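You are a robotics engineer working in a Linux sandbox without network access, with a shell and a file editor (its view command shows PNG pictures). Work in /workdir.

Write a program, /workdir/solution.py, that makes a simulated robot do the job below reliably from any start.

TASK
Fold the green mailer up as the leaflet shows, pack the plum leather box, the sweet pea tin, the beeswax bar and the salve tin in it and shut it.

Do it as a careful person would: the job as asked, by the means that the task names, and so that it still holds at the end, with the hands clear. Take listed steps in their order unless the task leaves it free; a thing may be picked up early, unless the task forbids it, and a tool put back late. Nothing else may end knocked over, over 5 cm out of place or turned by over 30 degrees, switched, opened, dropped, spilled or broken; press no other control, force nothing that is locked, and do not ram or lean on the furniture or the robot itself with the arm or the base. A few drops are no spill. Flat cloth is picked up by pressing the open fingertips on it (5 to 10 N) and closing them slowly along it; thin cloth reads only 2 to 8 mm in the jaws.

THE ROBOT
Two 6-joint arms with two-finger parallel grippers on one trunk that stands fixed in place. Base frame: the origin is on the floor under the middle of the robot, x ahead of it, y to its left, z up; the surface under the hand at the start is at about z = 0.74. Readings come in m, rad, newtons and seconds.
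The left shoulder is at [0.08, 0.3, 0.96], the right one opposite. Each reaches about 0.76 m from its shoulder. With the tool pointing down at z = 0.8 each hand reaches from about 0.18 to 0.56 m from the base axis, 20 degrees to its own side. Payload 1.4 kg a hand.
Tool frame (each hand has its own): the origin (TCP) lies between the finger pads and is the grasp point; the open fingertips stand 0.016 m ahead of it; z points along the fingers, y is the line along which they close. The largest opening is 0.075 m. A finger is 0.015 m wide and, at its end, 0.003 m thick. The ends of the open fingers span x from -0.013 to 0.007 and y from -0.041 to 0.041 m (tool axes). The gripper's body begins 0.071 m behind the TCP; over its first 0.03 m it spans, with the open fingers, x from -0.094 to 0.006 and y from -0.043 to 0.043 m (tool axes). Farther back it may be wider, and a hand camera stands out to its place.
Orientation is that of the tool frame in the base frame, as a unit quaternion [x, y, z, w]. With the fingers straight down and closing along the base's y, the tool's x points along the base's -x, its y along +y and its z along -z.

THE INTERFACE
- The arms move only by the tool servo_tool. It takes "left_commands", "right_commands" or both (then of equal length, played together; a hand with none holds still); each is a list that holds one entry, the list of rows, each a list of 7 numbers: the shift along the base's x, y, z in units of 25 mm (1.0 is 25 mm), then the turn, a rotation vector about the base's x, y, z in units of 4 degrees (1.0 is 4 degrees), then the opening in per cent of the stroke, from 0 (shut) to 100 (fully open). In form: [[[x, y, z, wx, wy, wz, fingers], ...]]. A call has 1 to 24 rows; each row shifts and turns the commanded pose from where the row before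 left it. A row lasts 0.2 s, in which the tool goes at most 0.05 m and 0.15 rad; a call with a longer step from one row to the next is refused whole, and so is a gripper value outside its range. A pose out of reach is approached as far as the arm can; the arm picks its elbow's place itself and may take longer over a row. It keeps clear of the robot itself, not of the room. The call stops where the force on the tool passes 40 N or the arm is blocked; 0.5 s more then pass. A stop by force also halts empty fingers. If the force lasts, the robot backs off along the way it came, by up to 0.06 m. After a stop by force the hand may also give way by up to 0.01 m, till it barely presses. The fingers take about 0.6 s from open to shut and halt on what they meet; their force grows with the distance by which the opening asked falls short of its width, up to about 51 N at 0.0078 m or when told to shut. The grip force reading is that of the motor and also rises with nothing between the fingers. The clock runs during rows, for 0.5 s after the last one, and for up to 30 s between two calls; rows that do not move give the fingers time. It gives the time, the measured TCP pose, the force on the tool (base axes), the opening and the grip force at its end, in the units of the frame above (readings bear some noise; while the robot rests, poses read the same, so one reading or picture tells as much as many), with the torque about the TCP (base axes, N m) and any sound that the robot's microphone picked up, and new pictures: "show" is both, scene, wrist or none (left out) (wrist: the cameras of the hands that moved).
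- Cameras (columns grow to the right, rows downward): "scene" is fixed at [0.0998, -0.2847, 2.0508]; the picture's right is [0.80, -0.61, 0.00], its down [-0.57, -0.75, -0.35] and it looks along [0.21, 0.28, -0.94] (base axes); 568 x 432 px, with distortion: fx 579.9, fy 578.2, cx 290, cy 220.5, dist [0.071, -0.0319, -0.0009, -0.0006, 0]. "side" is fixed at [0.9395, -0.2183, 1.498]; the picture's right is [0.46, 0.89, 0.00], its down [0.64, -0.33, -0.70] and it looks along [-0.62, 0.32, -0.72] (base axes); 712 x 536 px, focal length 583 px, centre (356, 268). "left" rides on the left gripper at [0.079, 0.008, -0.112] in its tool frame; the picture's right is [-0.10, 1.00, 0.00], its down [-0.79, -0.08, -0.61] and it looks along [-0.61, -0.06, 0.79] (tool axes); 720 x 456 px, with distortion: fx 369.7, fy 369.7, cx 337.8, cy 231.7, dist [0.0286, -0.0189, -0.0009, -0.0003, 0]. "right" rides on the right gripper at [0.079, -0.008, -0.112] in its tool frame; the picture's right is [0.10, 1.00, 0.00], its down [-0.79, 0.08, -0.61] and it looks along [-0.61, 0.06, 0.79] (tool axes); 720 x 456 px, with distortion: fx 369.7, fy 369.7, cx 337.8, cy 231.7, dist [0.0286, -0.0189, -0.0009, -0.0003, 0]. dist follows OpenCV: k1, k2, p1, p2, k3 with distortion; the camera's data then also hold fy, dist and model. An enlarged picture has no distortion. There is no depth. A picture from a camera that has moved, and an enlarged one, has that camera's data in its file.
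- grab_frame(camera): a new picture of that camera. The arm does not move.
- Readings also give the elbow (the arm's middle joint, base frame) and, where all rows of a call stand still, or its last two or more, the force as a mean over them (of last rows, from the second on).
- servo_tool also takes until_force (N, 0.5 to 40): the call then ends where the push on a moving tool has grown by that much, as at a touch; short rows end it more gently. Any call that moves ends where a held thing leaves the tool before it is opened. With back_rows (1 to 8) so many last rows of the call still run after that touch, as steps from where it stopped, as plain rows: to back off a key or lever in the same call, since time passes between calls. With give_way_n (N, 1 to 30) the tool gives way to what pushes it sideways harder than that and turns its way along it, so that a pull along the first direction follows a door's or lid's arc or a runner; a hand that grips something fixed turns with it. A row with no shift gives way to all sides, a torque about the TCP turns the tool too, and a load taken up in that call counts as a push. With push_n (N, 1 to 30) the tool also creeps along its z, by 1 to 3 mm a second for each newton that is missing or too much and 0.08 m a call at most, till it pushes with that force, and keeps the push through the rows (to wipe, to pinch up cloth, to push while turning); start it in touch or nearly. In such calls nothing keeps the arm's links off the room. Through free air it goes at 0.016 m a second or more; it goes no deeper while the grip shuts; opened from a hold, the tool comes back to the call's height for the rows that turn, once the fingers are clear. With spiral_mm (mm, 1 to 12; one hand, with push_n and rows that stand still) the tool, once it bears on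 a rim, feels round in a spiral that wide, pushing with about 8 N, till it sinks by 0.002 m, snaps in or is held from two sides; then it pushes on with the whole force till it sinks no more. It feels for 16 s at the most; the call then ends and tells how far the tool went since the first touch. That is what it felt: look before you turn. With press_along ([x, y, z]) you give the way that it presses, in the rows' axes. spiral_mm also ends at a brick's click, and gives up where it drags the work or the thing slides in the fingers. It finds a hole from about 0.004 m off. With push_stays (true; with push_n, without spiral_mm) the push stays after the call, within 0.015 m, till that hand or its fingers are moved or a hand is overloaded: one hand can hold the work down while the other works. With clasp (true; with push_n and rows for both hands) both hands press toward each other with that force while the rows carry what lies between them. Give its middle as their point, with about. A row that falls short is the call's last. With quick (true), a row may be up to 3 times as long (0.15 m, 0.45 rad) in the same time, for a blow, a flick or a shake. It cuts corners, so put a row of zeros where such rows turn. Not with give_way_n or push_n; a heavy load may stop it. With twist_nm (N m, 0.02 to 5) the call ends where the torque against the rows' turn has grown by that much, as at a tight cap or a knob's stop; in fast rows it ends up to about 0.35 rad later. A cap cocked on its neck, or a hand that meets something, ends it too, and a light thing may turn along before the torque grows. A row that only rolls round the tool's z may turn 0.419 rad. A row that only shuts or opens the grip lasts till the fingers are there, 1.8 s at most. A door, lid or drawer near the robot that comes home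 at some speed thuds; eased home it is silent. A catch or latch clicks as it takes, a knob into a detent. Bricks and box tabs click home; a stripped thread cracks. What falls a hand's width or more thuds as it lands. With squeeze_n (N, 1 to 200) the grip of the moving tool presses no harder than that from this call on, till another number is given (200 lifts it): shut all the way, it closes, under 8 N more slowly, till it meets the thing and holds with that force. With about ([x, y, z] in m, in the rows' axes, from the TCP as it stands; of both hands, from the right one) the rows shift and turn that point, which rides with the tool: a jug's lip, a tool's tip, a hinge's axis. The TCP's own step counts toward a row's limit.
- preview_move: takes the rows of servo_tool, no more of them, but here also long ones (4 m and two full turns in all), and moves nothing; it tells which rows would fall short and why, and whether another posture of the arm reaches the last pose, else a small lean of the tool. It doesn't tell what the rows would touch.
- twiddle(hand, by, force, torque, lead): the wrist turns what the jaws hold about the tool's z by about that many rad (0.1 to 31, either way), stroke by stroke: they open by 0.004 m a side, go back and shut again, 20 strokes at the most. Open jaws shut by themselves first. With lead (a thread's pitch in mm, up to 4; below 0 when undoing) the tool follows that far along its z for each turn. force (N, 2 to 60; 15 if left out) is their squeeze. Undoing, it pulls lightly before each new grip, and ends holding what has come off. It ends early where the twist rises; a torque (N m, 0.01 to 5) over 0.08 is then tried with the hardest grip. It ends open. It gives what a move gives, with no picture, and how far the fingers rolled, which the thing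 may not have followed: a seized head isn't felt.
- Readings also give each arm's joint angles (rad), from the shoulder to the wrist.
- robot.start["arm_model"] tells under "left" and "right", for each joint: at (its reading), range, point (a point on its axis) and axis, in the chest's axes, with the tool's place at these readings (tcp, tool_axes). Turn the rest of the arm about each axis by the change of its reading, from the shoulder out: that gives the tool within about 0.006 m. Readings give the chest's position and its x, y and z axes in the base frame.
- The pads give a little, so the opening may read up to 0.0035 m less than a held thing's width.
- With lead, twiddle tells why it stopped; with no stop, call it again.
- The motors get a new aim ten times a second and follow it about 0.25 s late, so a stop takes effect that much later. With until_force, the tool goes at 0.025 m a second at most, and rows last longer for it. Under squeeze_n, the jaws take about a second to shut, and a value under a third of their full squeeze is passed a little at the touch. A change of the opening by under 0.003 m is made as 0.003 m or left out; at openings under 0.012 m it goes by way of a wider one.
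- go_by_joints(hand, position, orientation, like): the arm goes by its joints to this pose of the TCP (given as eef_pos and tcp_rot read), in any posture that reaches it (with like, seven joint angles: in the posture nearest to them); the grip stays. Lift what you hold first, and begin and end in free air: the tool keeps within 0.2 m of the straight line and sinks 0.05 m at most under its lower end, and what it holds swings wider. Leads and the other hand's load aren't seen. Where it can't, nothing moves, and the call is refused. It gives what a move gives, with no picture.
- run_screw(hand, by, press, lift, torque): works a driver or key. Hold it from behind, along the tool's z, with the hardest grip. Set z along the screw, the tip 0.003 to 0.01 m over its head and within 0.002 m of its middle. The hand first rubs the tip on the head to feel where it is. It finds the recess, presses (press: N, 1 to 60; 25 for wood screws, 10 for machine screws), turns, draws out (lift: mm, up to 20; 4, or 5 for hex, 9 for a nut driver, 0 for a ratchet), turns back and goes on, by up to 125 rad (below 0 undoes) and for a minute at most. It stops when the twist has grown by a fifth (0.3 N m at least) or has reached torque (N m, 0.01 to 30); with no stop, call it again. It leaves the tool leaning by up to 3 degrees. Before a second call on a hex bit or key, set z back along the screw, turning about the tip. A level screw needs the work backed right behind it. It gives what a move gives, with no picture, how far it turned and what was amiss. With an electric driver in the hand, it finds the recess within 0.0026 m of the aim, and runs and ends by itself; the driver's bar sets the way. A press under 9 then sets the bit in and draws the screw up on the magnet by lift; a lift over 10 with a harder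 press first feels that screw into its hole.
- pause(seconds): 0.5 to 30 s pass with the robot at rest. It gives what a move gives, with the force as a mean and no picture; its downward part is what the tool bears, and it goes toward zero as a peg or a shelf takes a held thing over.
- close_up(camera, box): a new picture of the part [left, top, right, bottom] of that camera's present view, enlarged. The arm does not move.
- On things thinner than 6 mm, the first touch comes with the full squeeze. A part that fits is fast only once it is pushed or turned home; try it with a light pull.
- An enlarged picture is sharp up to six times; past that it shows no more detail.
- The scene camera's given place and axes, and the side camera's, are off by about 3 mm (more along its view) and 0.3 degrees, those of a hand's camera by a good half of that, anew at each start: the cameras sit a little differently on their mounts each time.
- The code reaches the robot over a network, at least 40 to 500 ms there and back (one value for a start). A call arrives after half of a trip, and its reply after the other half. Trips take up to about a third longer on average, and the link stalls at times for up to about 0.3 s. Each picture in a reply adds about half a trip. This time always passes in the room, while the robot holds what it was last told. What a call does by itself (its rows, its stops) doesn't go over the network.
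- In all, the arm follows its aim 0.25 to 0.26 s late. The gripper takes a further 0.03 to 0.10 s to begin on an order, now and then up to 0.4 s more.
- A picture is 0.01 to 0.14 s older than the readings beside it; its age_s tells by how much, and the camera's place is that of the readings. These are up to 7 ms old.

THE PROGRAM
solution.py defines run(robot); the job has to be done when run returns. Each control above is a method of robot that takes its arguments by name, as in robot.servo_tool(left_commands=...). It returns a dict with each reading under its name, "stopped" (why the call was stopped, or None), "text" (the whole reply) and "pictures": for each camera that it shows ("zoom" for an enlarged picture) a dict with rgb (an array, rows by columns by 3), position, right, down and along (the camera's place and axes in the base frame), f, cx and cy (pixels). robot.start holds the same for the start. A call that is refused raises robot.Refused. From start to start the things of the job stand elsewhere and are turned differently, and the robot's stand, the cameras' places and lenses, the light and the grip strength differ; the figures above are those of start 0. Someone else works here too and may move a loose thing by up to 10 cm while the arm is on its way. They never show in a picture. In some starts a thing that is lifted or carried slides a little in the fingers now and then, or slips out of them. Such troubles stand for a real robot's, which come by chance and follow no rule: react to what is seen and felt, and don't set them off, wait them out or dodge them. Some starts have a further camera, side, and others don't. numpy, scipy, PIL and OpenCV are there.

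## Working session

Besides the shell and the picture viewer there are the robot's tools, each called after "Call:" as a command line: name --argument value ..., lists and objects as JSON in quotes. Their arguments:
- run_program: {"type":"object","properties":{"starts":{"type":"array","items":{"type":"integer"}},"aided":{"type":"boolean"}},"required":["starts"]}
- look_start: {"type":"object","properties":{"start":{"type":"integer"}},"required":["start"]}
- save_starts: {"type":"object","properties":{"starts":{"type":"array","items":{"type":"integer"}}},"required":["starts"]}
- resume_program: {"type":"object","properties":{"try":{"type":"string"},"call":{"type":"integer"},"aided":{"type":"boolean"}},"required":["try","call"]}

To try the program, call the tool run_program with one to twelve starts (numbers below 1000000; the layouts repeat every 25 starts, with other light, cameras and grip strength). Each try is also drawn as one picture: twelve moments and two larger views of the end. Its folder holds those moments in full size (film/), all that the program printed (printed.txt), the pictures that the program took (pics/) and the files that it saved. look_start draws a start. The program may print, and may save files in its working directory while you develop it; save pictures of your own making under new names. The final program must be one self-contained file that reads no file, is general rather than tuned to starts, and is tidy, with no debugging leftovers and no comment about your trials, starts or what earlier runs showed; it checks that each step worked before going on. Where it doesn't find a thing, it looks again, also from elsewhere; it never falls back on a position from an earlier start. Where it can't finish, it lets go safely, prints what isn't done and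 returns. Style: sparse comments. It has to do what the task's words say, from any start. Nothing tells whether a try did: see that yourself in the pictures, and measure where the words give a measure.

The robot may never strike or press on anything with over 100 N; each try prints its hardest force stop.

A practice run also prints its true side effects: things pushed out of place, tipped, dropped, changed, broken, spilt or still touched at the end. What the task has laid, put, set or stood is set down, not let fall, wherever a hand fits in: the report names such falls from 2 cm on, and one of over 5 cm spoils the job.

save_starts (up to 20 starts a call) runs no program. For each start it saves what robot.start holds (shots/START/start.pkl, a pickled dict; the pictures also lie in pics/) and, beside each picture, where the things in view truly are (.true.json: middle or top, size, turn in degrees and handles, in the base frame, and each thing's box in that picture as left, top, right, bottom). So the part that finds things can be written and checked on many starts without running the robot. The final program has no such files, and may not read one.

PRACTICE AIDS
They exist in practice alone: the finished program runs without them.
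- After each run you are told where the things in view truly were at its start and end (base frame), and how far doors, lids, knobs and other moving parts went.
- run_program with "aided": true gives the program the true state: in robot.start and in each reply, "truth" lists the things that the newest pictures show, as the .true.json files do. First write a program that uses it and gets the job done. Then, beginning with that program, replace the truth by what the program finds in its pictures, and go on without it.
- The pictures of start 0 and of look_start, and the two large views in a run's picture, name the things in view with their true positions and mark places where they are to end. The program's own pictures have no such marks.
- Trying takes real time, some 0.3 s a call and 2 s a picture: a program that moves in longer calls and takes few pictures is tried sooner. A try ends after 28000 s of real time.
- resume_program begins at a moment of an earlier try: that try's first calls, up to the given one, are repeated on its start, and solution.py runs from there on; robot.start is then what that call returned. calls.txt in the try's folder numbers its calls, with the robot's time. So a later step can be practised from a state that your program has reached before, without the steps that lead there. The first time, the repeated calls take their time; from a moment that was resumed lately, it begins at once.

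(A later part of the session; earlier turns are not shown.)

```bash
cd /workdir; cat src/h_lid.py src/i_pack.py
```

```text
# Shutting: angles of the lid and the tuck, the tool's lean toward the robot, the push away from the robot.
SHUT = ((12, 68, -5, 0), (28, 68, -8, 0), (42, 68, -6, 0.5), (48, 80, 0, 2.5), (50, 96, 12, 4.2), (51, 108, 19, 5), (52, 115, 22, 5.3), (68, 113, 30, 4.8))
PRESS = ((72, 14), (81, 8), (90, 4))
LID_END = 0.2635


class Lid(Work):
    """The strokes that fold the tuck and the wings and shut the lid."""

    def plan_tuck(self, hand, angle, lid):
        s, now = SIDE[hand], self.belief.angles
        states = [{'tuck': a, 'lid': np.interp(a, (max(40, now['tuck']), angle), (now['lid'], lid))} for a in steps(now['tuck'], angle, 13)]
        frames = np.array([self.belief.poses(state)['tuck'] for state in states])
        options, strokes = list(product(range(20, 86, 5), (1, -1), (24, 34), (45, 66))), []
        for slant, sign, along, across in options:
            z = -np.cos(rad(slant)) * EX - s * np.sin(rad(slant)) * EY
            path = frames @ by_tip(facing(z, sign * np.cross(EZ, z)), LID_END * EX + mm(along, s * across, 1.4))
            strokes.append([shifted(path[0], -0.06 * path[0][:3, 2]), *path[[0, *range(len(path))]]])
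        stations = [Station(self.room(hand), 0.044), Station(self.room(hand, None, ['tuck']), 0.044)]
        stations += [Station(self.room(hand, state, ['tuck']), 0.004) for state in states]
        best, worst = choose(hand, np.array(strokes), stations, [((slant - 50) / 20) ** 2 for slant, *_ in options])
        log('   tuck', hand, round(worst), options[best])
        if worst < TIGHT:
            entry, _, *path = strokes[best]
            plan = Plan(worst, hand, Aim(entry, 0.044), [Aim(T, 0) for T in path])
            plan.states = states
            return plan

    def fold_tuck(self, plan):
        """Pinch the tuck and turn it."""
        hand, (grip, *arc) = plan.hand, self.begin(plan)
        self.move({hand: [Aim(shifted(grip.T, -0.045 * grip.T[:3, 2]), rows=2), Aim(grip.T)]}, 0.015)
        self.move({hand: [Aim(grip.T, 0.015), Aim(grip.T, 0, rows=3)]}, rest=1, squeeze_n=40)
        self.move({hand: arc}, 0.012, 0.11, rest=1)
        self.report()
        self.creased('tuck', plan.states[-1]['tuck'] - 5)
        back = [aim for aim, state in zip(arc, plan.states[1:]) if state['tuck'] > self.belief.angles['tuck'] - 7][::-1]
        T = back[-1].T
        self.move({hand: back + [Aim(T, 0.03, rows=4), Aim(shifted(T, -0.06 * T[:3, 2]))]}, 0.018, 0.13, squeeze_n=200)

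    def plan_wing(self, hand):
        """One open finger swings the wing round, while the other passes behind the lid."""
        s, wing, now, gap = SIDE[hand], f'{hand} wing', self.belief.angles, 0.066
        angles = steps(min(now[wing], 90) - 1, 135, 14)
        states = [{wing: a, 'lid': now['lid'] + 8 * np.cos(rad(a)) * min((a - angles[0]) / 20, 1)} for a in angles]
        frames = [self.belief.poses(state)[wing] for state in states]
        points = [apply(frame, mm(192, s * 140, -3 * np.clip(np.cos(rad(a)) * 2, 0, 1))) for a, frame in zip(angles, frames)]
        points.insert(0, points[0] - 0.018 * frames[0][:3, 2])
        lid, options, strokes = self.belief.poses()['lid'][:3, :3], list(product(range(20, 61, 8), (0, -12, 12, 24))), []
        for slant, swing in options:
            R = lid @ rot(EX, s * rad(swing)) @ facing(-np.sin(rad(slant)) * EX - s * np.cos(rad(slant)) * EY, EX)
            strokes.append([by_tip(R, point, TIP + (0.005, np.sign(R[:, 1] @ lid[:, 2]) * gap / 2, 0)) for point in points])
        pushes = [1.15 * crease(wing, a, angles[0]) / 0.044 * frame[:3, 2] for a, frame in zip(angles, frames)]
        stations = [Station(self.room(hand), gap)] + [Station(self.room(hand, state, [wing]), gap, push) for state, push in zip(states, pushes)]
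        best, worst = choose(hand, np.array(strokes), stations, [((slant - 36) / 10) ** 2 + (swing / 8) ** 2 for slant, swing in options])
        log('   wing', hand, round(worst), options[best])
        if worst < TIGHT:
            entry, *path = strokes[best]
            return Plan(worst, hand, Aim(entry, gap), [Aim(T, gap, push) for T, push in zip(path, pushes)])

    def fold_wing(self, plan, gap):
        """Swing a wing round and squeeze it flat against the lid."""
        hand, path = plan.hand, self.begin(plan)
        self.move({hand: path[:1]}, 0.01)
        self.move({hand: path[1:]}, 0.007)
        self.report()
        T = path[-1].T
        self.move({hand: [Aim(T, 0.03, path[-1].push, 3), Aim(T, gap, rows=2)]}, rest=2, squeeze_n=200)
        self.report()
        self.move({hand: [Aim(T, plan.entry.gap, rows=3), Aim(shifted(T, 0.06 * SIDE[hand] * self.belief.M[:3, 1]))]}, 0.018)
        self.creased(f'{hand} wing', 158)

    def plan_backstop(self, hand):
        """The shut fingers set on the table with their straight edge along the back wall."""
        s, gap, options = SIDE[hand], 0.006, list(product((45, 50, 55, 60), (30, 40, 50, 60), (1, 4)))
        poses = self.belief.M @ np.array([by_tip(rot(EZ, -s * rad(swing)) @ rot(EX, -s * rad(lean)) @ DOWN, mm(74, s * y, 4.7)) for lean, y, swing in options])
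        strokes = np.stack([pose(p=self.belief.M[:3, :3] @ mm(22, s * 10, 25)) @ poses, poses], 1)
        stations = [Station(self.room(hand, alone=True), gap), Station(self.space(None, ['back', 'lid', 'floor', f'{hand} back ear', *SIDES[hand]]), gap, -CLAMP * EZ)]
        best, worst = choose(hand, strokes, stations, [((y - 30) / 10) ** 2 + swing / 2 for _, y, swing in options])
        log('   backstop', hand, round(worst), options[best])
        if worst < TIGHT:
            return Plan(worst, hand, Aim(strokes[best, 0], gap), [Aim(poses[best], gap)])

    def backstop(self, plan):
        hand, (aim,) = plan.hand, self.begin(plan)
        out = self.belief.M[:3, 0]
        self.move({hand: [Aim(shifted(aim.T, 0.008 * (out + EZ)))]}, 0.012)
        self.settle([hand], 0.003)
        self.touch({hand: [Aim(shifted(aim.T, 0.003 * EZ)), Aim(aim.T, push=-2 * EZ, rows=2), Aim(aim.T, push=-CLAMP * EZ)]})
        self.hold(hand, 0.025 * (out + EZ), 'back')

    def shutting(self, slope):
        """Moments of shutting: fold angles, the point between the fingertips, the jaws' line and opening, the push.

        While the lid is high, the tool leans toward the robot by up to this slope more."""
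        now, moments = self.belief.angles, []
        fallen = now['back'] - 90
        keys = [key for key in SHUT if key[0] > min(now['lid'] + fallen + 5, 47)]
        for lid, tuck, lean, force in [(now['lid'] + fallen, now['tuck'], keys[0][2], 0), *keys]:
            state, high = {'lid': lid - fallen, 'tuck': tuck}, np.interp(lid, (0, 44), (1, 0))
            frames, across = panel_poses(np.eye(4), {**now, **state}), rot(EY, -rad(lean + high * slope)) @ EX
            tip, normal = apply(frames['tuck'], (LID_END + 0.037) * EX), frames['lid'][:3, 2]
            gap = min(max((frames['lid'][:3, 3] - tip) @ normal / (across @ normal), 0.03) + 0.04 * high, 0.073)
            moments.append((state, tip + gap / 2 * across, across, gap, (force, 0, -1.6)))
        state, middle, across, gap, _ = moments[0]
        moments.insert(0, (state, middle + mm(-10, 0, 36), across, gap, (0, 0, 0)))
        for lid, lean in PRESS:
            state, across = {'lid': lid - fallen, 'tuck': 166 - 0.85 * lid}, rot(EY, -rad(lean)) @ EX
            tip = apply(panel_poses(np.eye(4), {**now, **state})['lid'], (LID_END - 0.04) * EX)
            moments.append((state, tip - 0.035 * across, across, 0.07, (0, 0, -2.5)))
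        return moments

    def plan_shut(self, hand, slope):
        """One finger leads the lid down while the other bends the tuck in behind the front wall."""
        M, s, moments = self.belief.M, SIDE[hand], self.shutting(slope)
        options, strokes = list(product((-50, -35, -20, 0), (0, 10, 20, 30), (0, 10, 20), (1, -1))), []
        for y, first, last, sign in options:
            rolls = np.interp([state['lid'] for state, *_ in moments], (0, 50), (first, last))
            strokes.append([M @ by_tip(rot(across, -s * rad(roll)) @ facing(np.cross(EY, across), sign * EY), middle + mm(0, s * y, 0),
                                       TIP + (0.006 * s * sign * min(roll / 8, 1), 0, 0)) for (_, middle, across, _, _), roll in zip(moments, rolls)])
        stations = [Station(self.room(hand, state, alone=True), gap, M[:3, :3] @ push) for state, _, _, gap, push in moments]
        wish = [((y + 50) / 10) ** 2 + (first / 15) ** 2 + (last / 8) ** 2 + (slope / 15) ** 2 for y, first, last, _ in options]
        best, worst = choose(hand, np.array(strokes), stations, wish)
        log('   shut', hand, slope, round(worst), options[best], [round(1000 * station.gap) for station in stations])
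        if worst < TIGHT:
            entry, *path = (Aim(T, station.gap, station.push) for T, station in zip(strokes[best], stations))
            return Plan(worst + wish[best], hand, entry, path)

    def shut(self, plan):
        hand, path = plan.hand, self.begin(plan)
        *lower, bent, inside = path[:-len(PRESS)]
        self.move({hand: [Aim(shifted(path[0].T, 0.012 * EZ), path[0].gap)]}, 0.012)
        self.move({hand: lower[:-2]}, 0.008, 0.06)
        self.report()
        lead = np.zeros(3)
        for aim in (*lower[-2:], bent, inside):
            self.move({hand: [Aim(shifted(aim.T, lead), aim.gap, aim.push)]}, 0.006, 0.05)
            lead = np.clip(lead + 0.9 * (aim.T - self.arms[hand].T)[:3, 3], -0.02, 0.02)
            log('      lead', (lead @ self.belief.M[:3, :3] * 1000).round(1))
            self.report()
        self.move({hand: path[-len(PRESS):]}, 0.008, 0.06)
        self.report()
        self.press(hand, path[-1].T, 12)

    def plan_press(self, hand):
        """The open fingertips on the front of the lid, once the tuck is in."""
        strokes = self.belief.M @ np.array([[by_tip(R, mm(-25, 25 * SIDE[hand], z)) for z in (125, 72)] for R in HOLDING])
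        stations = [Station(self.room(hand, alone=True), 0.04), Station(self.room(hand, None, PANELS, True), 0.04, -HOLD * EZ)]
        best, worst = choose(hand, strokes, stations, 50 * (1 + HOLDING[:, 2, 2]))
        if worst < TIGHT:
            return Plan(worst, hand, Aim(strokes[best, 0], 0.04), [Aim(strokes[best, 1], 0.04)])

    def press(self, hand, T, force):
        self.touch({hand: [Aim(T, push=-2.5 * EZ)]})
        self.move({hand: [Aim(T, push=-force * EZ, rows=4)]}, rest=2)
        self.report()
        self.move({hand: [Aim(T, push=-2 * EZ, rows=2), Aim(shifted(T, 0.02 * EZ), rows=4), Aim(shifted(T, 0.09 * EZ))]}, 0.012)
        self.report()


LATTICE = np.array(list(product(steps(-1, 1, 0.7), (-1, 0, 1), (-1, 1))))
LEANS = np.arange(0, 56, 5)
GRASPS = np.array([by_tip(rot(EY, -a) @ DOWN, mm(0, 0, -5 + 7 * np.cos(a) + 6 * np.sin(a)), mm(0, 0, 9)) for a in rad(LEANS)])
CARRY = 14
SURE, LIKELY = 0.57, 0.47
BOX_PLACE = pose(p=(0.41, 0, TABLE_Z))
BUILT = {'floor': BOX_PLACE, **{name: 90 for name in FOLDS if 'lid' not in PANELS[name].chain}}
# What the blank sweeps when it is dragged, and where the fingers pry at it: middle x, half length, half width.
SWEPT, PRYING = ((0, 68, 250), (-100, 34, 167), (85, 18, 167)), ((0, 40, 270), (-96, 22, 195))


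class Packer(Lid):
    """Finding the items, picking them up and setting them down."""

    def tiles(self):
        parts = [((x, y, TABLE_Z), (0.15, 0.2)) for x, y in product((0.32, 0.58), (0.32, -0.32))] + [((0.43, 0, TABLE_Z), (0.24, 0.13))]
        return [view for part in parts for view in self.zooms(*part)]

    def vantages(self):
        """Sets of views of the table, with the free hands in one place after another."""
        yield self.tiles()
        for x, y, turn in ((0.31, 0.3, 63), (0.42, 0.2, 0), (0.3, 0.42, 20), (0.4, 0.16, 100)):
            with suppress(Failure):
                self.arrange({hand: Aim(pose(rot(EZ, -s * rad(turn)) @ DOWN, (x, s * y, 0.96)), SPAN) for hand, s in SIDE.items() if not self.grips(hand)})
            yield [self.grab(hand) for hand in HANDS] + self.tiles()

    def seek(self, views=()):
        """Search the table for the items whose places are not known."""
        best = {name: [(0, None)] for name in ITEMS if name not in self.things}
        for views in chain([views], self.vantages()):
            for name in [name for name in best if name not in self.things and views]:
                around = pose(p=(0.45, 0, TABLE_Z + ITEMS[name].half[2]))
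                score, T = max((self.sighting(name, view, around, (0.3, 0.53)) for view in views), key=itemgetter(0))
                found = [(score, T)]
                if 0.3 < score < SURE + 0.05:
                    found += [self.sighting(name, view, T, 0.02) for view in self.zooms(T[:3, 3], 0.06)]
                log('   seek', name, [(round(float(score), 2), self.item_error(name, T)) for score, T in found])
                best[name] = [max(best[name] + found, key=itemgetter(0))]
                if best[name][0][0] > SURE:
                    self.record(name, best[name][0][1])
            if len(self.things) == len(ITEMS):
                return
        for name, ((score, T),) in best.items():
            if score > LIKELY:
                self.record(name, T)

    def crowding(self, points, goal):
        """How far these points lie from the blank's way to the goal, and from where the fingers will pry at it."""
        places = [(between(self.belief.M, goal, share), SWEPT) for share in steps(0, 1, 0.25)] + [(goal, PRYING)]
        return np.min([box_distance(points, M @ pose(p=mm(x, 0, 0)), mm(*half, 200)) for M, zones in places for x, *half in zones], 0)

    def plan_carry(self, hand, name, targets, turns, swings=(0,)):
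        """The best grasp with which an item gets to one of the targets: pairs of a pose, y along the jaws, and its drawback."""
        item, space = ITEMS[name], self.room(hand, None, [name], True)
        width = max(map(item.width, turns))

        def costs(gap, *poses):
            return sum(space.cost(hand, T.reshape(-1, 4, 4), min(gap, STROKE)).reshape(T.shape[:2]) for T in poses)

        options = list(product(turns, swings))
        picks = np.array([self.things[name][0] @ pose(rot(EZ, rad(turn + swing))) @ GRASPS for turn, swing in options])
        taking = costs(width + 0.022, picks, picks @ pose(p=-0.06 * EZ), pose(p=0.05 * EZ) @ picks) + [[(swing / 5) ** 2] for _, swing in options]
        places = np.array([T @ GRASPS for T, _ in targets])
        above = pose(p=0.095 * EZ - 0.03 * places[..., :3, 2] * (1, 1, 0)) @ places
        setting = costs(width + 0.008, places, above) + [[dislike] for _, dislike in targets]
        total = taking[:, None] + setting + (LEANS / 30) ** 2 + np.abs(solve_joints(hand, picks)[:, None] - solve_joints(hand, above)).max(-1)
        i, j, lean = np.unravel_index(total.argmin(), total.shape)
        log('   carry', hand, name, round(total.min()), options[i], LEANS[lean], round(taking[i, lean]), round(setting[j, lean]), j)
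        if total.min() < TIGHT:
            turn, swing = options[i]
            plan = Plan(total.min(), hand, Aim(picks[i, lean] @ pose(p=-0.06 * EZ), min(item.width(turn) + 0.024, STROKE)), [above[j, lean], places[j, lean]])
            plan.pick, plan.grasp = (pose(rot(EZ, rad(turn + a))) @ GRASPS[lean] for a in (swing, 0))
            plan.width, plan.boxed = item.width(turn), False
            return plan

    def plan_pack(self, hand, name):
        item, targets = ITEMS[name], []
        half = np.array([item.width(item.turns[0] + 90), item.width(item.turns[0]), 2 * item.half[2]]) / 2
        for swing, pitch, tilt in product((0, -7, 7), (0, -9, 9), (0, 5, 10) if abs(item.place[1]) > 0.03 else (0,)):
            R = rot(EX, np.sign(item.place[1]) * rad(tilt)) @ rot(EY, rad(pitch)) @ rot(EZ, rad(swing))
            targets.append((self.belief.M @ pose(R, item.place + (CARD + np.abs(R[2]) @ half) * EZ), (swing / 3) ** 2 + (pitch / 3) ** 2 + (tilt / 6) ** 2))
        plan = self.plan_carry(hand, name, targets, item.turns, (0,) if item.round else (0, -8, 8))
        if plan:
            plan.boxed = True
        return plan

    def plan_fetch(self, hand, name, goal=None):
        """A way to bring an item to a free spot from which it can be packed: beside the box, or clear of the blank's way to a goal."""
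        item, s = ITEMS[name], SIDE[hand]
        spots = np.array([(x, self.home[1] + s * y, TABLE_Z + item.half[2])
                          for x in steps(max(self.edge + 0.05, 0.28), 0.6, 0.02) for y in steps(0.08, 0.33 - 0.02 * s, 0.02)])
        room = np.min([box_distance(spots, *box) for box in self.space(None, [name]).boxes], 0)
        clear = box_distance(spots, self.belief.M, mm(100, 170, 200)) > 0 if goal is None else self.crowding(spots, goal) > 0.048
        spots = spots[clear & (room > 0.058)]
        if not len(spots):
            return None
        ready = np.concatenate([pose(rot(EZ, rad(turn)), spots) for turn in range(-60, 61, 30)])
        later, gap = self.room(hand, None if goal is None else BUILT, [name], True), min(item.width(item.turns[0]) + 0.022, STROKE)
        tight = sum(later.cost(hand, ready @ GRASPS[5] @ pose(p=-back * EZ), gap, 0.004) for back in (0, 0.06))
        dislikes = np.minimum(tight, 200 if goal is None else 30) + (np.linalg.norm(ready[:, :2, 3] - (0.4, 0.27 * s), axis=1) / 0.05) ** 2
        plans = []
        for offsets in ((0,), (90, -90)):
            turns = [turn + offsets[0] for turn in item.turns]
            if item.width(turns[0]) < 0.065 and not (item.round and plans):
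                targets = [(ready[k] @ pose(rot(EZ, rad(offset))), dislikes[k]) for k in np.argsort(dislikes)[:24:2] for offset in offsets]
                plans.append(self.plan_carry(hand, name, targets, turns, (0,) if item.round else (0, -9, 9, -18, 18)))
        return cheapest(plans, 0)

    def refind(self, name, hand):
        """Look for an item round its last place, from the hand that hovers there."""
        T, view = self.things[name][0], self.grab(hand)
        self.tries['see the ' + name] += 1
        if not (self.spot(name, chain([view], self.zooms(T[:3, 3], 0.15)), T, 0.13, LIKELY)
                or self.spot(name, [view], T, 0.008, 0.52 - 0.12 * self.tries['see the ' + name])):
            del self.things[name]
            raise Failure(f'the {name} is not where it was')
        shift, turn = distance(T, self.things[name][0])
        if shift > 0.014 or turn > rad(12) and not ITEMS[name].round:
            raise Failure(f'the {name} has moved')

    def carry(self, plan, name):
        hand, arm, item = plan.hand, self.arms[plan.hand], ITEMS[name]
        self.alone(hand, plan.entry)
        self.refind(name, hand)
        T = self.things[name][0] @ plan.pick
        self.move({hand: [Aim(T @ pose(p=-0.028 * EZ))]}, 0.012)
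        self.settle([hand], 0.003)
        self.move({hand: [Aim(T)]}, 0.008)
        self.move({hand: [Aim(T, 0)]}, rest=1, squeeze_n=CARRY)
        if abs(arm.gap + 0.001 - plan.width) > 0.005:
            self.move({hand: [Aim(T, plan.entry.gap, rows=3), Aim(T @ pose(p=-0.06 * EZ))]}, 0.015, squeeze_n=200)
            raise Failure(f'the grip missed the {name}')
        del self.things[name]
        self.dropped.add(name)
        before, (above, place) = self.belief.M, plan.path
        self.move({hand: [Aim(shifted(T, 0.01 * EZ), rows=2), Aim(shifted(T, 0.05 * EZ))]}, 0.015, carrying=True)
        self.cargo[hand] = apply(inv(plan.grasp), LATTICE * item.half)
        try:
            self.arrange({hand: Aim(above, 0)})
            if plan.boxed:
                self.glance(hand)
                above, place = (self.belief.M @ inv(before) @ T for T in plan.path)
                if distance(above, plan.path[0])[0] > 0.012:
                    self.arrange({hand: Aim(above, 0)})
        except Failure:
            if arm.gap > plan.width - 0.008:
                self.arrange({hand: Aim(shifted(T, 0.05 * EZ), 0)})
                self.set_down(plan, name, shifted(T, 0.05 * EZ), T)
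            raise
        self.set_down(plan, name, above, place)

    def set_down(self, plan, name, above, place):
        hand = plan.hand
        self.cargo.clear()
        self.move({hand: [Aim(between(above, place, 0.1), rows=2), Aim(between(above, place, 0.72))]}, 0.012, carrying=True)
        self.settle([hand], 0.0025)
        if self.arms[hand].gap < plan.width - 0.008:
            raise Failure(f'the {name} has slipped out')
        self.move({hand: [Aim(shifted(place, 0.004 * EZ)), Aim(place, push=-1.5 * EZ, rows=2)]}, 0.006)
        self.move({hand: [Aim(place, plan.width + 0.008, rows=3), Aim(place, rows=1), Aim(between(above, place, 0.7), rows=3), Aim(above)]}, 0.018, squeeze_n=200)
        T = place @ inv(plan.grasp)
        self.record(name, pose(rot(EZ, heading(T)), T[:3, 3]))
        self.dropped.discard(name)
```

```bash
cd /workdir; cat src/k_job.py
```

```text
TRIES, SETBACKS = 5, 12
NUDGES = mm((8, 0, 0), (-8, 0, 0), (18, 0, 0), (0, 25, 0), (0, -25, 0))


class Job(Packer):
    """Chooses each step from what is seen of the mailer and the items, so that one that failed is taken again."""

    def __init__(self, robot):
        super().__init__(robot)
        self.goal, self.astray, self.checked, self.stuck = None, False, False, set()

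    def find_mailer(self, views):
        belief = self.belief
        belief.set('place', (0.38, 0, 0), belief.first[belief.at['place']])
        if belief.search(views, 0.208, rad(45)) < 0.4:
            return False
        seen, found = sum(belief.fit(views).values())
        return found > max(40, 0.5 * seen)

    def lookouts(self, turn, lean, height, aside):
        """Clear poses from which the hands' cameras see the blank."""
        middle, space, aims = apply(self.belief.M, (0.03, 0, 0)), self.space(), {}
        for hand, s in SIDE.items():
            R = rot(EZ, -s * rad(turn)) @ DOWN @ rot(EY, rad(lean[0])) @ rot(EX, s * rad(lean[1]))
            wanted = middle + 0.11 * R[:, 0] * (1, 1, 0) + (0, s * aside, height)
            offsets = np.array(list(product(steps(-0.1, 0.1, 0.025), s * steps(0, 0.12, 0.03), (0, 0.03))))
            T = pose(R, wanted + offsets)
            cost = space.cost(hand, T, SPAN, 0.012) + 1e3 * (s * (T[:, 1, 3] - middle[1] / 2) < 0.12)
            aims[hand] = Aim(T[(cost + 100 * np.linalg.norm(offsets, axis=1)).argmin()], SPAN)
            space = space.beside(hand, aims[hand].T, SPAN)
        return aims

    def survey(self):
        """Find the blank and the items, and learn the arms' offsets by looking at the blank from several sides."""
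        pictures = {camera: self.call('grab_frame', camera=camera)['pictures'][camera] if self.fixed else picture
                    for camera, picture in self.robot.start['pictures'].items()}
        self.fixed = {camera: self.view(camera, picture) for camera, picture in pictures.items() if camera not in HANDS}
        views = list(self.fixed.values())
        if not self.find_mailer(views if self.tries['find the mailer'] > 1 else [self.fixed['scene']]):
            aside = self.tries['find the mailer'] % 2 * 0.1 * EY
            self.move({hand: [Aim(shifted(arm.T, 0.03 * EZ)), Aim(shifted(PARKED[hand].T, SIDE[hand] * aside))] for hand, arm in self.arms.items()})
            return
        self.belief.fit([self.view(camera, picture) for camera, picture in pictures.items() if camera != 'scene'])
        self.home, self.edge = self.belief.M[:3, 3], self.outline()[:, 0].min() - 0.015
        for arm in self.arms.values():
            arm.aim = Aim(arm.T, STROKE)
        for lookout in ((100, (10, 10), 0.1, 0.06), (30, (0, -14), 0.13, 0.08), (85, (-12, 0), 0.08, 0.03)):
            self.arrange(self.lookouts(*lookout))
            views += self.look(HANDS)[0]
        for view in views:
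            self.belief.aim(view)
        self.seek(views)

    def in_the_way(self, goal):
        room = self.crowding(np.concatenate([apply(T, ITEMS[name].rim) for name, (T, _) in self.things.items()]), goal)
        return [name for name, part in zip(self.things, np.split(room, len(self.things))) if part.min() < 0.008]

    def choose_place(self):
        """Where to fold: within easy reach, on the table, short of the leaflet and with few items in the way."""
        places = []
        for x, y, turn in product(steps(0.37, 0.42, 0.01), steps(-0.11, 0.11, 0.02), (0, -4, 4)):
            beyond = max(self.edge + 0.119 - x, x - self.home[0] - 0.088, abs(y - self.home[1]) - 0.1, 0)
            cost = ((x - 0.39) / 0.015) ** 2 + (y / 0.06) ** 2 + (turn / 3) ** 2 + (beyond / 0.002) ** 2
            places.append((cost, pose(rot(EZ, rad(55 * y - 3 * np.sign(y) + turn)), (x, y, TABLE_Z))))
        return min((M for cost, M in places if cost < min(places, key=itemgetter(0))[0] + 12), key=lambda M: next(
            cost for cost, other in places if other is M) + sum(30 if name in self.stuck else 6 for name in self.in_the_way(M)))

    def clearing(self, goal):
        for name in self.in_the_way(goal):
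            if name not in self.stuck:
                return f'move the {name} aside', lambda: self.clear(name, goal)

    def nearer(self, name):
        """The free hands, the one nearer to this item first."""
        return sorted((hand for hand in HANDS if not self.grips(hand)), key=lambda hand: -SIDE[hand] * self.things[name][0][1, 3])

    def clear(self, name, goal):
        plan = cheapest((self.plan_fetch(hand, name, goal) for hand in self.nearer(name)), 40)
        if plan:
            self.carry(plan, name)
        else:
            self.stuck.add(name)
            self.goal = self.choose_place()

    def plan_wall(self, hand, wall, angles, goal=None):
        """A hoist of a wall by this hand's ear to one of these angles; on the way, the mailer is dragged to the goal."""
        M, now, plans = self.belief.M, self.belief.angles[wall], []
        for angle in angles:
            states = [{wall: a} for a in steps(now, angle if goal is None else 35, 12)]
            if goal is not None:
                states += [{wall: 35, 'floor': between(M, goal, share)} for share in (0.25, 0.5, 0.75)]
                states += [{wall: a, 'floor': goal} for a in (*steps(35, angle, 12), angle, angle - 15, 34)]
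            plans.append(dearer(self.plan_hoist(hand, wall, states), 2 * (angles[0] - angle)))
            if plans[-1] and plans[-1].cost < 25:
                break
        return cheapest(plans)

    def turn_wall(self, wall, angles, goal=None):
        """Pry one of a wall's ears up, take it by both edges and turn the wall by it."""
        def plans():
            for hand in sorted(HANDS, key=lambda hand: -SIDE[hand] * self.belief.M[1, 3]):
                plan, ear = self.plan_wall(hand, wall, angles, goal), f'{hand} {wall} ear'
                if plan and self.belief.angles[ear] < 9:
                    plan = dearer(self.plan_pry(hand, wall), plan.cost + 15)
                yield dearer(plan, 20 * self.tries[ear] + 25 * (goal is None and SIDE[hand] * self.belief.M[1, 3] < 0))

        plan = best_plan(plans(), f'{wall} wall', 30)
        hand, ear = plan.hand, f'{plan.hand} {wall} ear'
        self.tries[ear] += 1
        if self.belief.angles[ear] < 9:
            self.pry(plan)
            self.creased(ear, 40)
            self.review(ear)
            if self.belief.angles[ear] < 9:
                self.watch_for_items(apply(self.belief.poses()[ear], PANELS[ear].spots.mean(0)))
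                raise Failure('the ear did not rise')
            plan = best_plan([self.plan_wall(hand, wall, angles, goal)], 'ear')
        self.hoist(plan)
        return ear, max(state[wall] for state in plan.states)

    def watch_for_items(self, point):
        """See whether an item has been put where a finger was to go."""
        views = [*map(self.grab, HANDS), *self.zooms(point, 0.14)]
        for name, (T, _) in list(self.things.items()):
            if np.linalg.norm(T[:3, 3] - point) < 0.2:
                self.spot(name, views, pose(p=(*point[:2], T[2, 3])), 0.1, SURE)

    def start_back(self):
        ear, angle = self.turn_wall('back', (69, 65, 55, 45), self.goal)
        self.let_go()
        self.belief.put(self.goal, 0.006)
        self.creased('back', angle - 10)
        self.review('back', ear)

    def plan_back(self, hand, along, across):
        """The shut fingers reach in under a wing, which gives a little, and lead the lid over."""
        wing, angles = f'{hand} wing', [*steps(min(self.belief.angles['back'], 100) - 1, 118, 12), 124, 128, 131, 140, 150]
        spots = [mm(np.interp(a, (50, 85, 118, 124, 131), (along, 200, 180, 160, 121)), SIDE[hand] * np.interp(a, (50, 90, 131), (across, 102, 70)), 0)
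                 for a in angles]
        states = [{'back': a, wing: max(self.belief.angles[wing], np.interp(a, (23, 33, 60, 90), (5, 10, 10, 0)))} for a in angles]
        return self.plan_push(hand, ('back', wing, 'lid', 'tuck'), spots, states, SIDES[OTHER[hand]][::2], 16)

    def fold_back(self):
        """Fold the back wall far over, so that it springs back to upright."""
        low = self.belief.angles['back'] < 40
        plans = (dearer(self.plan_back(hand, *spot), extra + 40 * low * self.tries[hand + ' lid push'])
                 for *spot, extra in ((200, 112, 0), (185, 107, 15)) for hand in HANDS)
        plan = best_plan(plans, 'lid', 85)
        self.tries[plan.hand + ' lid push'] += 1
        self.push(plan)
        self.review('back', 'lid', 'left back ear', 'right back ear', f'{plan.hand} wing')

    def start_front(self):
        ear, angle = self.turn_wall('front', (55, 48, 41))
        self.belief.set('front', rad(angle - 4), rad(6))
        self.review('front', ear)

    def stand_front(self):
        hands = [hand for hand in HANDS if not self.grips(hand)]
        self.grip_front(best_plan((dearer(self.plan_grip(hand), self.belief.angles[f'{hand} front ear']) for hand in hands), 'front wall'))
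        self.belief.loosen('place', (0.006, 0.006, 0.03))
        self.review(None, 'left front ear', 'right front ear')

    def fold_ear(self, hand, wall):
        ear = f'{hand} {wall} ear'
        states = [{ear: a} for a in steps(self.belief.angles[ear] - 1, 158, 15)]
        spots = [mm(x, SIDE[hand] * y, 0) for x, y in {'front': ((-104, 150), (-112, 155), (-95, 145)), 'back': ((93, 150), (104, 155), (88, 142))}[wall]]
        self.push(best_plan((self.plan_push(hand, (ear,), spot, states) for spot in spots), ear, 50))
        self.review(ear, wall)

    def raise_back(self, hand):
        states = [{'back': a} for a in steps(self.belief.angles['back'] - 3, 95, 8)]
        spots = [mm(x, SIDE[hand] * y, 0) for x, y in ((200, 104), (230, 104), (175, 104), (250, 85))]
        self.push(best_plan((self.plan_push(hand, (f'{hand} wing', 'lid'), spot, states) for spot in spots), 'lid', 25))
        self.review('back', 'lid')

    def brace(self, hand):
        self.bridge(best_plan([self.plan_bridge(hand)], 'ears'))
        if min(self.belief.angles[wall] for wall in ('front', 'back')) < 87.5:
            self.draw_walls()

    def lift_side(self, hand):
        (outer, *others), tries = SIDES[hand], self.tries[f'lift the {hand} side']
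        self.pry(best_plan([self.plan_flap(hand, *((6, 3), (4.5, 5), (6, 8))[tries % 3])], 'side'))
        self.creased(outer, 56)
        self.review(outer, *others)
        if self.belief.angles[outer] < 12:
            self.watch_for_items(apply(self.belief.M, (0, 0.27 * SIDE[hand], 0)))

    def fold_side(self, hand):
        self.roll_side(best_plan([self.plan_side(hand)], 'side'))
        if self.holding == hand:
            self.review(None, 'front', 'back')
        else:
            self.belief.loosen('place', (0.004, 0.004, 0.02))
            self.look(folds=SIDES[hand])

    def shift_box(self, goal):
        if self.grip not in ('front', 'side'):
            self.grip_side(next(hand for hand in HANDS if SIDES[hand][0] in self.belief.locked))
        self.slide(goal)

    def nudge_box(self):
        self.astray = False
        self.shift_box(shifted(self.goal, NUDGES[(self.tries['shift the mailer'] - 1) % len(NUDGES)]))

    def centre_box(self):
        """Slide the box to the middle, as far as the items beside it allow."""
        self.goal = BOX_PLACE
        for share in (1, 0.75, 0.5, 0.25):
            goal = between(self.belief.M, BOX_PLACE, share)
            if all(abs(T[1, 3] - goal[1, 3]) > 0.21 or (goal - self.belief.M)[1, 3] * T[1, 3] < 0
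                   for name, (T, _) in self.things.items() if name not in self.packed):
                shift, turn = distance(self.belief.M, goal)
                return self.shift_box(goal) if shift > 0.012 or turn > rad(4) else None

    def pack(self):
        """Pack an item; failing that, bring one nearer; failing that, slide the box away from one."""
        self.let_go()
        names, M = [name for name in ITEMS if name not in self.packed], self.belief.M
        found = []
        for planner, extra, which in ((self.plan_pack, 0, 0), (self.plan_fetch, 25, 0), (self.plan_pack, 0, 1)):
            for name in names:
                T = inv(M) @ self.things[name][0]
                plan = dearer(planner(self.nearer(name)[which], name), extra + 40 * bool(extra) * self.tries['fetch ' + name])
                if not plan and np.all(np.abs(T[:2, 3]) < (0.06, 0.1)):
                    self.packed[name] = T
                    return
                found += [(plan, name)] * bool(plan)
                if plan and plan.cost < 30 + extra:
                    break
            else:
                continue
            break
        if not found:
            return self.shift_box(shifted(M, -0.04 * np.sign((self.things[names[0]][0] - M)[1, 3]) * EY))
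        plan, name = min(found, key=lambda pair: pair[0].cost)
        self.tries['fetch ' + name] += not plan.boxed
        self.checked = False
        self.carry(plan, name)

    def check_contents(self):
        self.arrange(PARKED)
        views, _ = self.look()
        unseen = [name for name in ITEMS if not self.spot(name, views, self.things[name][0], 0.03, LIKELY)]
        views = self.tiles() if unseen else ()
        for name in unseen:
            self.spot(name, views, pose(p=(0.45, 0, TABLE_Z + ITEMS[name].half[2])), (0.3, 0.53), SURE + 0.03)
        self.checked = True

    def crease_tuck(self):
        hand = HANDS[1 - self.tries['fold the tuck'] % 2]
        self.grip_side(OTHER[hand])
        self.fold_tuck(best_plan((self.plan_tuck(hand, *angles) for angles in ((110, -13), (102, -15), (96, -20))), 'tuck', 15))
        self.review('tuck', 'lid')

    def crease_wing(self, hand):
        self.grip_side(OTHER[hand])
        self.fold_wing(best_plan([self.plan_wing(hand)], 'wing'), 0.019 - 0.003 * self.tries[f'fold the {hand} wing'])
        self.review(f'{hand} wing', 'lid')

    def shut_lid(self):
        self.let_go()
        self.backstop(best_plan((dearer(self.plan_backstop(hand), 10 * self.tries[hand + ' backstop']) for hand in HANDS), 'back wall', 0))
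        self.tries[self.holding + ' backstop'] += 1
        self.shut(best_plan((self.plan_shut(OTHER[self.holding], slope) for slope in (15, 25, 35)), 'lid', 0))
        self.belief.set('lid', rad(88), rad(20))
        self.belief.set('tuck', rad(90), rad(5))
        self.review('lid')
        self.arrange(PARKED)
        self.review('lid', 'tuck')

    def press_lid(self):
        plan = best_plan(map(self.plan_press, HANDS), 'lid')
        self.press(plan.hand, self.begin(plan)[0].T, HOLD)
        self.arrange(PARKED)
        self.belief.loosen('lid', rad(5))
        self.review('lid')

    def folding(self):
        angles, locked = self.belief.angles, len(self.belief.locked)
        if self.grip == 'front' and angles['front'] < 75 or self.grip == 'ears' and min(angles['front'], angles['back']) < 84:
            return 'take a new hold', lambda: (self.let_go(), self.review('front', 'back'))
        if not locked and self.grip not in ('front', 'ears'):
            if angles['front'] > 30:
                return 'stand the front wall up', self.stand_front
            self.goal = self.choose_place() if self.goal is None else self.goal
            shift, turn = distance(self.belief.M, self.goal)
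            again = shift > 0.016 or turn > rad(7) or angles['back'] < 20
            if angles['back'] < 10 or angles['back'] < 40 and again and self.tries['start the back wall'] < 2 + self.tries['fold the back wall']:
                return self.clearing(self.goal) or ('start the back wall', self.start_back)
            if angles['back'] < 80 - 8 * self.tries['fold the back wall']:
                return 'fold the back wall', self.fold_back
            return self.clearing(self.belief.M) or ('start the front wall', self.start_front)
        if self.astray and self.grip != 'ears':
            return 'shift the mailer', self.nudge_box
        if locked == 6:
            return None
        if not self.grip:
            return 'hold the box', lambda: self.grip_side(next(hand for hand in HANDS if SIDES[hand][0] in self.belief.locked))
        hand = OTHER[self.holding]
        for wall in ('front', 'back'):
            if angles[f'{hand} {wall} ear'] < 76 - 6 * self.tries[f'fold the {hand} {wall} ear']:
                return f'fold the {hand} {wall} ear', lambda: self.fold_ear(hand, wall)
        if self.grip == 'front':
            if angles['back'] < 68:
                return 'raise the back wall', lambda: self.raise_back(hand)
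            return 'brace the walls', lambda: self.brace(hand)
        if angles[f'{hand} outer'] < 12:
            return self.clearing(self.belief.M) or (f'lift the {hand} side', lambda: self.lift_side(hand))
        return f'fold the {hand} side', lambda: self.fold_side(hand)

    def packing(self):
        if not self.tries['centre the box']:
            return 'centre the box', self.centre_box
        if len(self.packed) < len(ITEMS):
            return f'pack item {len(self.packed) + 1} of {len(ITEMS)}', self.pack
        if not self.checked:
            return 'check the contents', self.check_contents
        if not self.tries['centre the packed box']:
            return 'centre the packed box', self.centre_box

    def closing(self):
        angles = self.belief.angles
        lid = angles['lid'] + angles['back'] - 90
        if lid < 68:
            if angles['tuck'] < 40:
                return 'fold the tuck', self.crease_tuck
            for hand in sorted(HANDS, key=self.grips):
                if angles[f'{hand} wing'] < 77:
                    return f'fold the {hand} wing', lambda: self.crease_wing(hand)
            return 'shut the lid', self.shut_lid
        if lid < 88 - self.tries['press the lid home']:
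            return 'press the lid home', self.press_lid

    def next_step(self):
        if self.home is None:
            return 'find the mailer', self.survey
        for name in ITEMS:
            if name not in self.things:
                return f'find the {name}', self.seek
        return self.folding() or self.packing() or self.closing()

    def withdraw(self, hand):
        """Take a hand off whatever it may touch."""
        aim, other = self.arms[hand].aim, self.arms[OTHER[hand]].aim
        if aim.gap < 0.005 < self.arms[hand].gap + 0.003 and self.arms[hand].gap > 0.001:
            self.move({hand: [Aim(aim.T, min(self.arms[hand].gap + 0.02, STROKE), rows=3)]}, squeeze_n=200)
        gap, space = self.arms[hand].aim.gap, self.space().beside(OTHER[hand], other.T, other.gap, other.push)
        if aim.push.any() or space.cost(hand, aim.T[None], gap, 0.006)[0] > 30:
            self.move({hand: [Aim(aim.T), Aim(self.way_off(hand, aim.T, gap, space))]}, 0.012)

    def recover(self, failure):
        self.cargo.clear()
        stalled = isinstance(failure, NoPlan)
        if self.holding and (self.grip not in ('front', 'ears', 'side') or stalled and self.grip == 'ears' or not self.arms[self.holding].aim.push.any()):
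            self.let_go()
        for hand in HANDS:
            if hand != self.holding:
                self.withdraw(hand)
        self.astray |= stalled
        self.belief.loosen('place', (0.004, 0.004, 0.02))
        self.review(None, *set(FOLDS) - self.belief.locked)

    def work(self):
        """Returns what could not be done, or None."""
        troubles, setbacks = (Failure, ValueError, self.robot.Refused), 0
        for what, step in iter(self.next_step, None):
            setbacks += self.tries[what] > 0
            self.tries[what] += 1
            if self.tries[what] > TRIES or setbacks > SETBACKS:
                with suppress(*troubles):
                    self.let_go()
                    self.arrange(PARKED)
                return what
            self.announce(what)
            try:
                step()
            except troubles as failure:
                print(f'Could not {what} at this try: {failure}')
                self.trouble(failure)
                with suppress(*troubles):
                    self.recover(failure)
```

```bash
cd /workdir; ls runs | tail -15; awk '/STEP .* shut the lid/{f=1} f' runs/043_start112/log.txt | grep -v "CHECKPOINT" | sed -e 's/Lbe:[^ ]* //;s/Lfe:[^ ]* //;s/Rbe:[^ ]* //;s/Rfe:[^ ]* //;s/Linner:[^ ]* //;s/Rinner:[^ ]* //;s/Ltop:[^ ]* //;s/Rtop:[^ ]* //;s/Louter:[^ ]* //;s/Router:[^ ]* //' | cut -c1-190 | head -130
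```

```text
042_start5
042_start7
042_start8
043_start102
043_start104
043_start106
043_start109
043_start110
043_start111
043_start112
043_start114
043_start115
043_start118
043_start119
043_start121
STEP 33 shut the lid 1 place [ 0.408 -0.007  0.219] left side
484 838s l [-3, 105, 40] e[-3, 0, -3] F[-2, 0, 4] g9  
485 839s l [-3, 105, 39] e[-3, 0, -3] F[0, 1, 3] g33  
486 841s l [0, 105, 92] e[0, 0, 0] F[-1, -1, -3] g33  
   backstop left 0 (60, 50, 4)
   backstop right 0 (60, 50, 4)
487 848s l [83, 150, 131] e[-13, 89, 102] F[-7, -2, 1] g6 r [-65, -216, 143] e[35, 72, -32] F[5, 0, 0] g40  
488 850s l [91, 59, 24] e[-5, -1, -5] F[-1, 0, 3] g6 r [-99, -295, 171] e[0, -2, -3] F[5, 1, 0] g40  
   LOOK [72, 65] 489 850s dM [-3.1, -1.5] 0.0  Lwing:91 Rwing:91 back:89 front:89 lid:-1(0) tuck:50?
490 852s l [78, 50, 7] e[-4, 0, -6] F[8, 1, -3] g6  
491 854s l [79, 50, 10] e[-3, 0, -2] F[0, 0, -3] g6  
492 855s l [83, 50, 13] e[1, 0, 0] F[0, 0, -2] g6  
493 857s l [74, 49, 8] e[0, -1, 3] F[-3, 1, 17] g5  
   shut right 15 1 (0, 30, 10, -1) [70, 70, 64, 55, 54, 56, 49, 44, 41, 46, 70, 70, 70]
   shut right 25 0 (-35, 30, 10, -1) [70, 70, 64, 54, 53, 56, 49, 44, 41, 46, 70, 70, 70]
   shut right 35 0 (-35, 20, 10, -1) [73, 73, 65, 53, 53, 56, 49, 44, 41, 46, 70, 70, 70]
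494 863s r [68, 40, 268] e[-1, 0, -8] F[2, 1, 3] g70  
   LOOK [50, 37] 495 863s dM [-3.4, 0.3] -0.0  Lwing:91 Rwing:91? back:89 front:89 lid:-1(0) tuck:49
496 865s r [78, 38, 246] e[0, -2, -6] F[-2, 0, 1] g70  
497 870s r [-29, 36, 136] e[0, -4, 1] F[4, 5, 4] g57  
   MID 498 870s dM [-2.4, 0.3] -0.0  Lwing:91 Rwing:91? back:91(88) front:90 lid:48(0) tuck:78(50)
      force right [ 2.7  0.9 -3.1] ff [ 2.5  0.  -1.6]
499 873s r [-28, 36, 131] e[0, -5, 3] F[0, 3, 4] g49  
      lead [ 0.2  4.5 -2.5]
   MID 500 873s dM [-2.4, 0.3] -0.0  Lwing:91 Rwing:91? back:91(88) front:90 lid:49(0) tuck:96(50)
      force right [ 4.6  0.9 -3. ] ff [ 4.2  0.  -1.6]
501 874s r [-24, 36, 125] e[2, -9, 3] F[0, 4, 3] g45  
      lead [-1.3  8.4 -3.1]
   MID 502 874s dM [-2.4, 0.3] -0.0  Lwing:91 Rwing:91? back:90(88) front:90 lid:52(0) tuck:115(50)
      force right [ 5.5  1.6 -3.7] ff [ 5.   0.  -1.6]
503 877s r [-12, 41, 125] e[12, -7, 6] F[1, 4, 2] g40  
      lead [-11.    7.5  -5.7]
   MID 504 877s dM [-3.4, 1.3] -0.0  Lwing:91 Rwing:91? back:90(88) front:90 lid:42(0) tuck:130(50)
      force right [ 3.8  1.5 -3. ] ff [ 5.3  0.  -1.6]
505 880s r [-20, 44, 106] e[22, -4, 18] F[3, 4, 3] g46  
      lead [-20.    3.9 -16.4]
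   MID 506 880s dM [-3.4, 1.3] -0.0  Lwing:91 Rwing:91? back:90(88) front:90 lid:50(0) tuck:130(50)
      force right [ 1.7  1.3 -4.6] ff [ 4.8  0.  -1.6]
507 882s r [-50, 42, 72] e[5, 1, 3] F[-4, -5, 3] g70  
   MID 508 882s dM [-4.4, 1.3] -0.0  Lwing:91 Rwing:91? back:91(88) front:90 lid:84(0) tuck:69(50)
      force right [-0.3  0.5 -5.1] ff [ 0.   0.  -2.5]
509 884s r [-50, 42, 72] e[5, 1, 3] F[-4, -4, 4] g70  
510 886s r [-49, 43, 71] e[6, 2, 2] F[-1, 0, 12] g70  
   MID 511 886s dM [-4.4, 1.3] -0.0  Lwing:91 Rwing:91? back:91(88) front:91(89) lid:86(0) tuck:58(50)
512 890s r [-55, 38, 160] e[1, -3, 1] F[-2, -1, -3] g70  
   MID 513 890s dM [-5.4, 1.3] -0.0  Lwing:91 Rwing:91? back:91(88) front:91(89) lid:53(0) tuck:59(50)
   LOOK [321, 266] 517 890s dM [-3.8, -1.4] -0.7  Lwing:91 Rwing:91? back:91 front:91 lid:53 tuck:59
518 897s l [97, 49, 26] e[-4, 2, -4] F[-8, -1, 4] g6  
519 902s l [-97, 308, 173] e[-5, 2, -1] F[4, 0, 0] g40 r [-104, -296, 170] e[-5, -2, -4] F[4, 2, 0] g40  
   LOOK [475, 437] 523 902s dM [-3.5, -1.4] -0.2  Lwing:91 Rwing:91 back:91 front:91 lid:52 tuck:59
STEP 34 shut the lid 2 place [ 0.403 -0.006  1.187] None None
   backstop left 0 (60, 40, 1)
   backstop right 0 (60, 40, 1)
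524 911s r [92, -52, 26] e[-3, -2, -4] F[-3, 0, 2] g7  
   LOOK [32, 20] 525 911s dM [-2.7, -1.6] -0.1  Lwing:91? Rwing:91 back:91(93) front:91 lid:52 tuck:59?
526 913s r [78, -43, 10] e[-3, -3, -3] F[6, 0, -3] g7  
527 914s r [78, -41, 13] e[-4, -1, 0] F[7, -1, -2] g7  
528 915s r [79, -41, 11] e[-3, -1, -1] F[6, -1, -2] g7  
529 918s r [74, -40, 7] e[0, 0, 2] F[-4, -3, 17] g6  
   shut left 15 0 (-35, 0, 10, 1) [56, 56, 56, 49, 44, 41, 46, 70, 70, 70]
   shut left 25 0 (-35, 0, 10, 1) [56, 56, 56, 49, 44, 41, 46, 70, 70, 70]
   shut left 35 0 (-35, 0, 10, 1) [56, 56, 56, 49, 44, 41, 46, 70, 70, 70]
530 922s l [-61, -40, 165] e[-3, 0, -2] F[-5, 6, -2] g56  
   LOOK [50, 47] 531 922s dM [-3.0, -2.1] -0.0  Lwing:91? Rwing:91 back:91 front:91 lid:52 tuck:59(61)
532 924s l [-48, -39, 142] e[0, 2, -2] F[-1, -1, 2] g56  
533 926s l [-30, -37, 133] e[5, 4, -2] F[-6, 4, 0] g56  
   MID 534 926s dM [-2.0, -2.2] -0.0  Lwing:91? Rwing:91 back:90(92) front:91 lid:52 tuck:77(61)
      force left [ 1.6 -0.3  0.1] ff [ 2.5  0.  -1.6]
535 929s l [-29, -37, 126] e[5, 4, -3] F[2, -5, 2] g48  
      lead [-4.4 -3.7  2.4]
   MID 536 929s dM [-2.0, -2.2] -0.0  Lwing:91? Rwing:91 back:89(92) front:91 lid:55(51) tuck:101(61)
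      force left [ 2.6 -0.2 -0.5] ff [ 4.2 -0.  -1.6]
537 931s l [-29, -37, 126] e[7, 7, -1] F[1, -4, 2] g45  
      lead [-6.5 -6.8  1. ]
   MID 538 931s dM [-2.0, -2.2] -0.0  Lwing:91? Rwing:91 back:89(92) front:91 lid:56(51) tuck:108(61)
      force left [ 3.  -0.5 -1. ] ff [ 5.   0.  -1.6]
539 932s l [-30, -37, 122] e[6, 11, -1] F[1, -4, 3] g42  
      lead [ -5.9 -10.3   0.6]
   MID 540 932s dM [-2.0, -2.2] -0.0  Lwing:91? Rwing:91 back:89(92) front:91 lid:57(51) tuck:112(61)
      force left [ 3.4 -0.9 -1.1] ff [ 5.3  0.  -1.6]
541 935s l [-37, -40, 94] e[7, 10, 0] F[-1, 1, 4] g45  
      lead [ -6.7 -10.1  -0.2]
   MID 542 935s dM [-2.0, -2.2] 1.0  Lwing:91? Rwing:91 back:89(92) front:91 lid:69(51) tuck:112(61)
      force left [ 2.8 -0.9 -0.9] ff [ 4.8  0.  -1.6]
543 938s l [-60, -40, 66] e[1, 1, -3] F[-4, 6, 1] g70  
   MID 544 938s dM [-5.0, -2.1] -0.0  Lwing:91? Rwing:91 back:91 front:89(91) lid:90(51) tuck:90(61)
      force left [-0.5 -0.  -1.7] ff [ 0.   0.  -2.5]
545 939s l [-61, -40, 66] e[0, 1, -3] F[-4, 4, 2] g70  
546 942s l [-59, -42, 67] e[2, -1, -2] F[-1, -2, 12] g70  
   MID 547 942s dM [-5.0, -2.1] -0.0  Lwing:91? Rwing:91 back:91 front:89(91) lid:91(51) tuck:89(61)
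548 943s l [-62, -40, 64] e[0, 1, -95] F[-3, 4, 1] g70  ['left hand out of reach, approached as far as the arm can: row 3 (row 3: the arm would meet the other arm; short by 0.028 m and 0.052
TROUBLE Stopped('a hand was held up (out of reach)') 
550 945s r [100, -43, 25] e[1, -2, -4] F[-7, 0, 2] g7  
551 947s l [-81, -30, 66] e[-5, 8, -12] F[4, -5, -1] g70  
   LOOK [427, 338] 555 947s dM [-3.7, -0.9] 0.1  Lwing:91? Rwing:91 back:91 front:89 lid:91(113) tuck:89(62)
RESULT None
   MID 556 947s dM [-3.7, -0.9] 0.1  Lwing:91? Rwing:91 back:91 front:89 lid:91(113) tuck:89(62)
END 10:52:01 cpu 177
```

```bash
cd /workdir; tail -40 runs/018_start2/solution.py
```

```text
class T2(X):
    def look(s, cams=()):
        if cams: s.call('grab_frame', camera=cams[0])
        s.peek((30, 0, 60), .7, adopt=True)
def guard(f):
    def run(robot):
        try: f(robot)
        except Exception:
            log(traceback.format_exc()[-1200:])
    return run
@guard
def run(robot):
    x=X(robot); rng=np.random.default_rng(3); out=[]
    empty=Space({}); R=upright(75)
    def rnd(h,most):
        while True:
            T=by_tip(rng.permutation(upright(most))[0],np.array([rng.uniform(.27,.55),rng.uniform(-.12,.12)+SIDE[h]*.03,rng.uniform(.66,.86)]))
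            if joint_room(solve_joints(h,T))>.2: return T
    def dist(A,B,g):
        X,r=body('left',solve_joints('left',A),g[0],COARSE);Y,s=body('right',solve_joints('right',B),g[1],COARSE)
        d=np.linalg.norm(X[0][:,None]-Y[0],axis=-1)-r[:,None]-s
        st=min((box_distance(Z[0,:-3],*b)-t[:-3]).min() for b in STAND for Z,t in ((X,r),(Y,s)))
        return d.min(),np.unravel_index(d.argmin(),d.shape),st
    k=0
    while k<110:
        m=rng.integers(2); g=(.075,.075)
        A,B=rnd('left',(25,75)[m]),rnd('right',(75,25)[m])
        d,_,st=dist(A,B,g)
        if not -.045<d<-.01 or st<.03: continue
        u=unit(rng.normal(0,1,3)*(1,1,.4)+(0,.6,0))
        ts=np.linspace(.11,0,23)
        P=[shifted(A,t*u) for t in ts]
        if dist(P[0],B,g)[0]<.04 or min(joint_room(solve_joints('left',T)) for T in P)<.1 or min(dist(T,B,g)[2] for T in P)<.03: continue
        a,b=x.arms['left'],x.arms['right'];s0=a.sent,b.sent
        L=sum((a.rows_to(T,g[0],1) for T in P),[]);Rr=sum((b.rows_to(B,g[1],1) for T in P),[]);a.sent,b.sent=s0
        try: t=robot.preview_move(left_commands=[L],right_commands=[Rr])['text']
        except robot.Refused as e: t='REF '+str(e)
        out.append((P,B,g,t));k+=1
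        if k<6: log(t)
    pickle.dump(out,open('prev.pkl','wb'))
```

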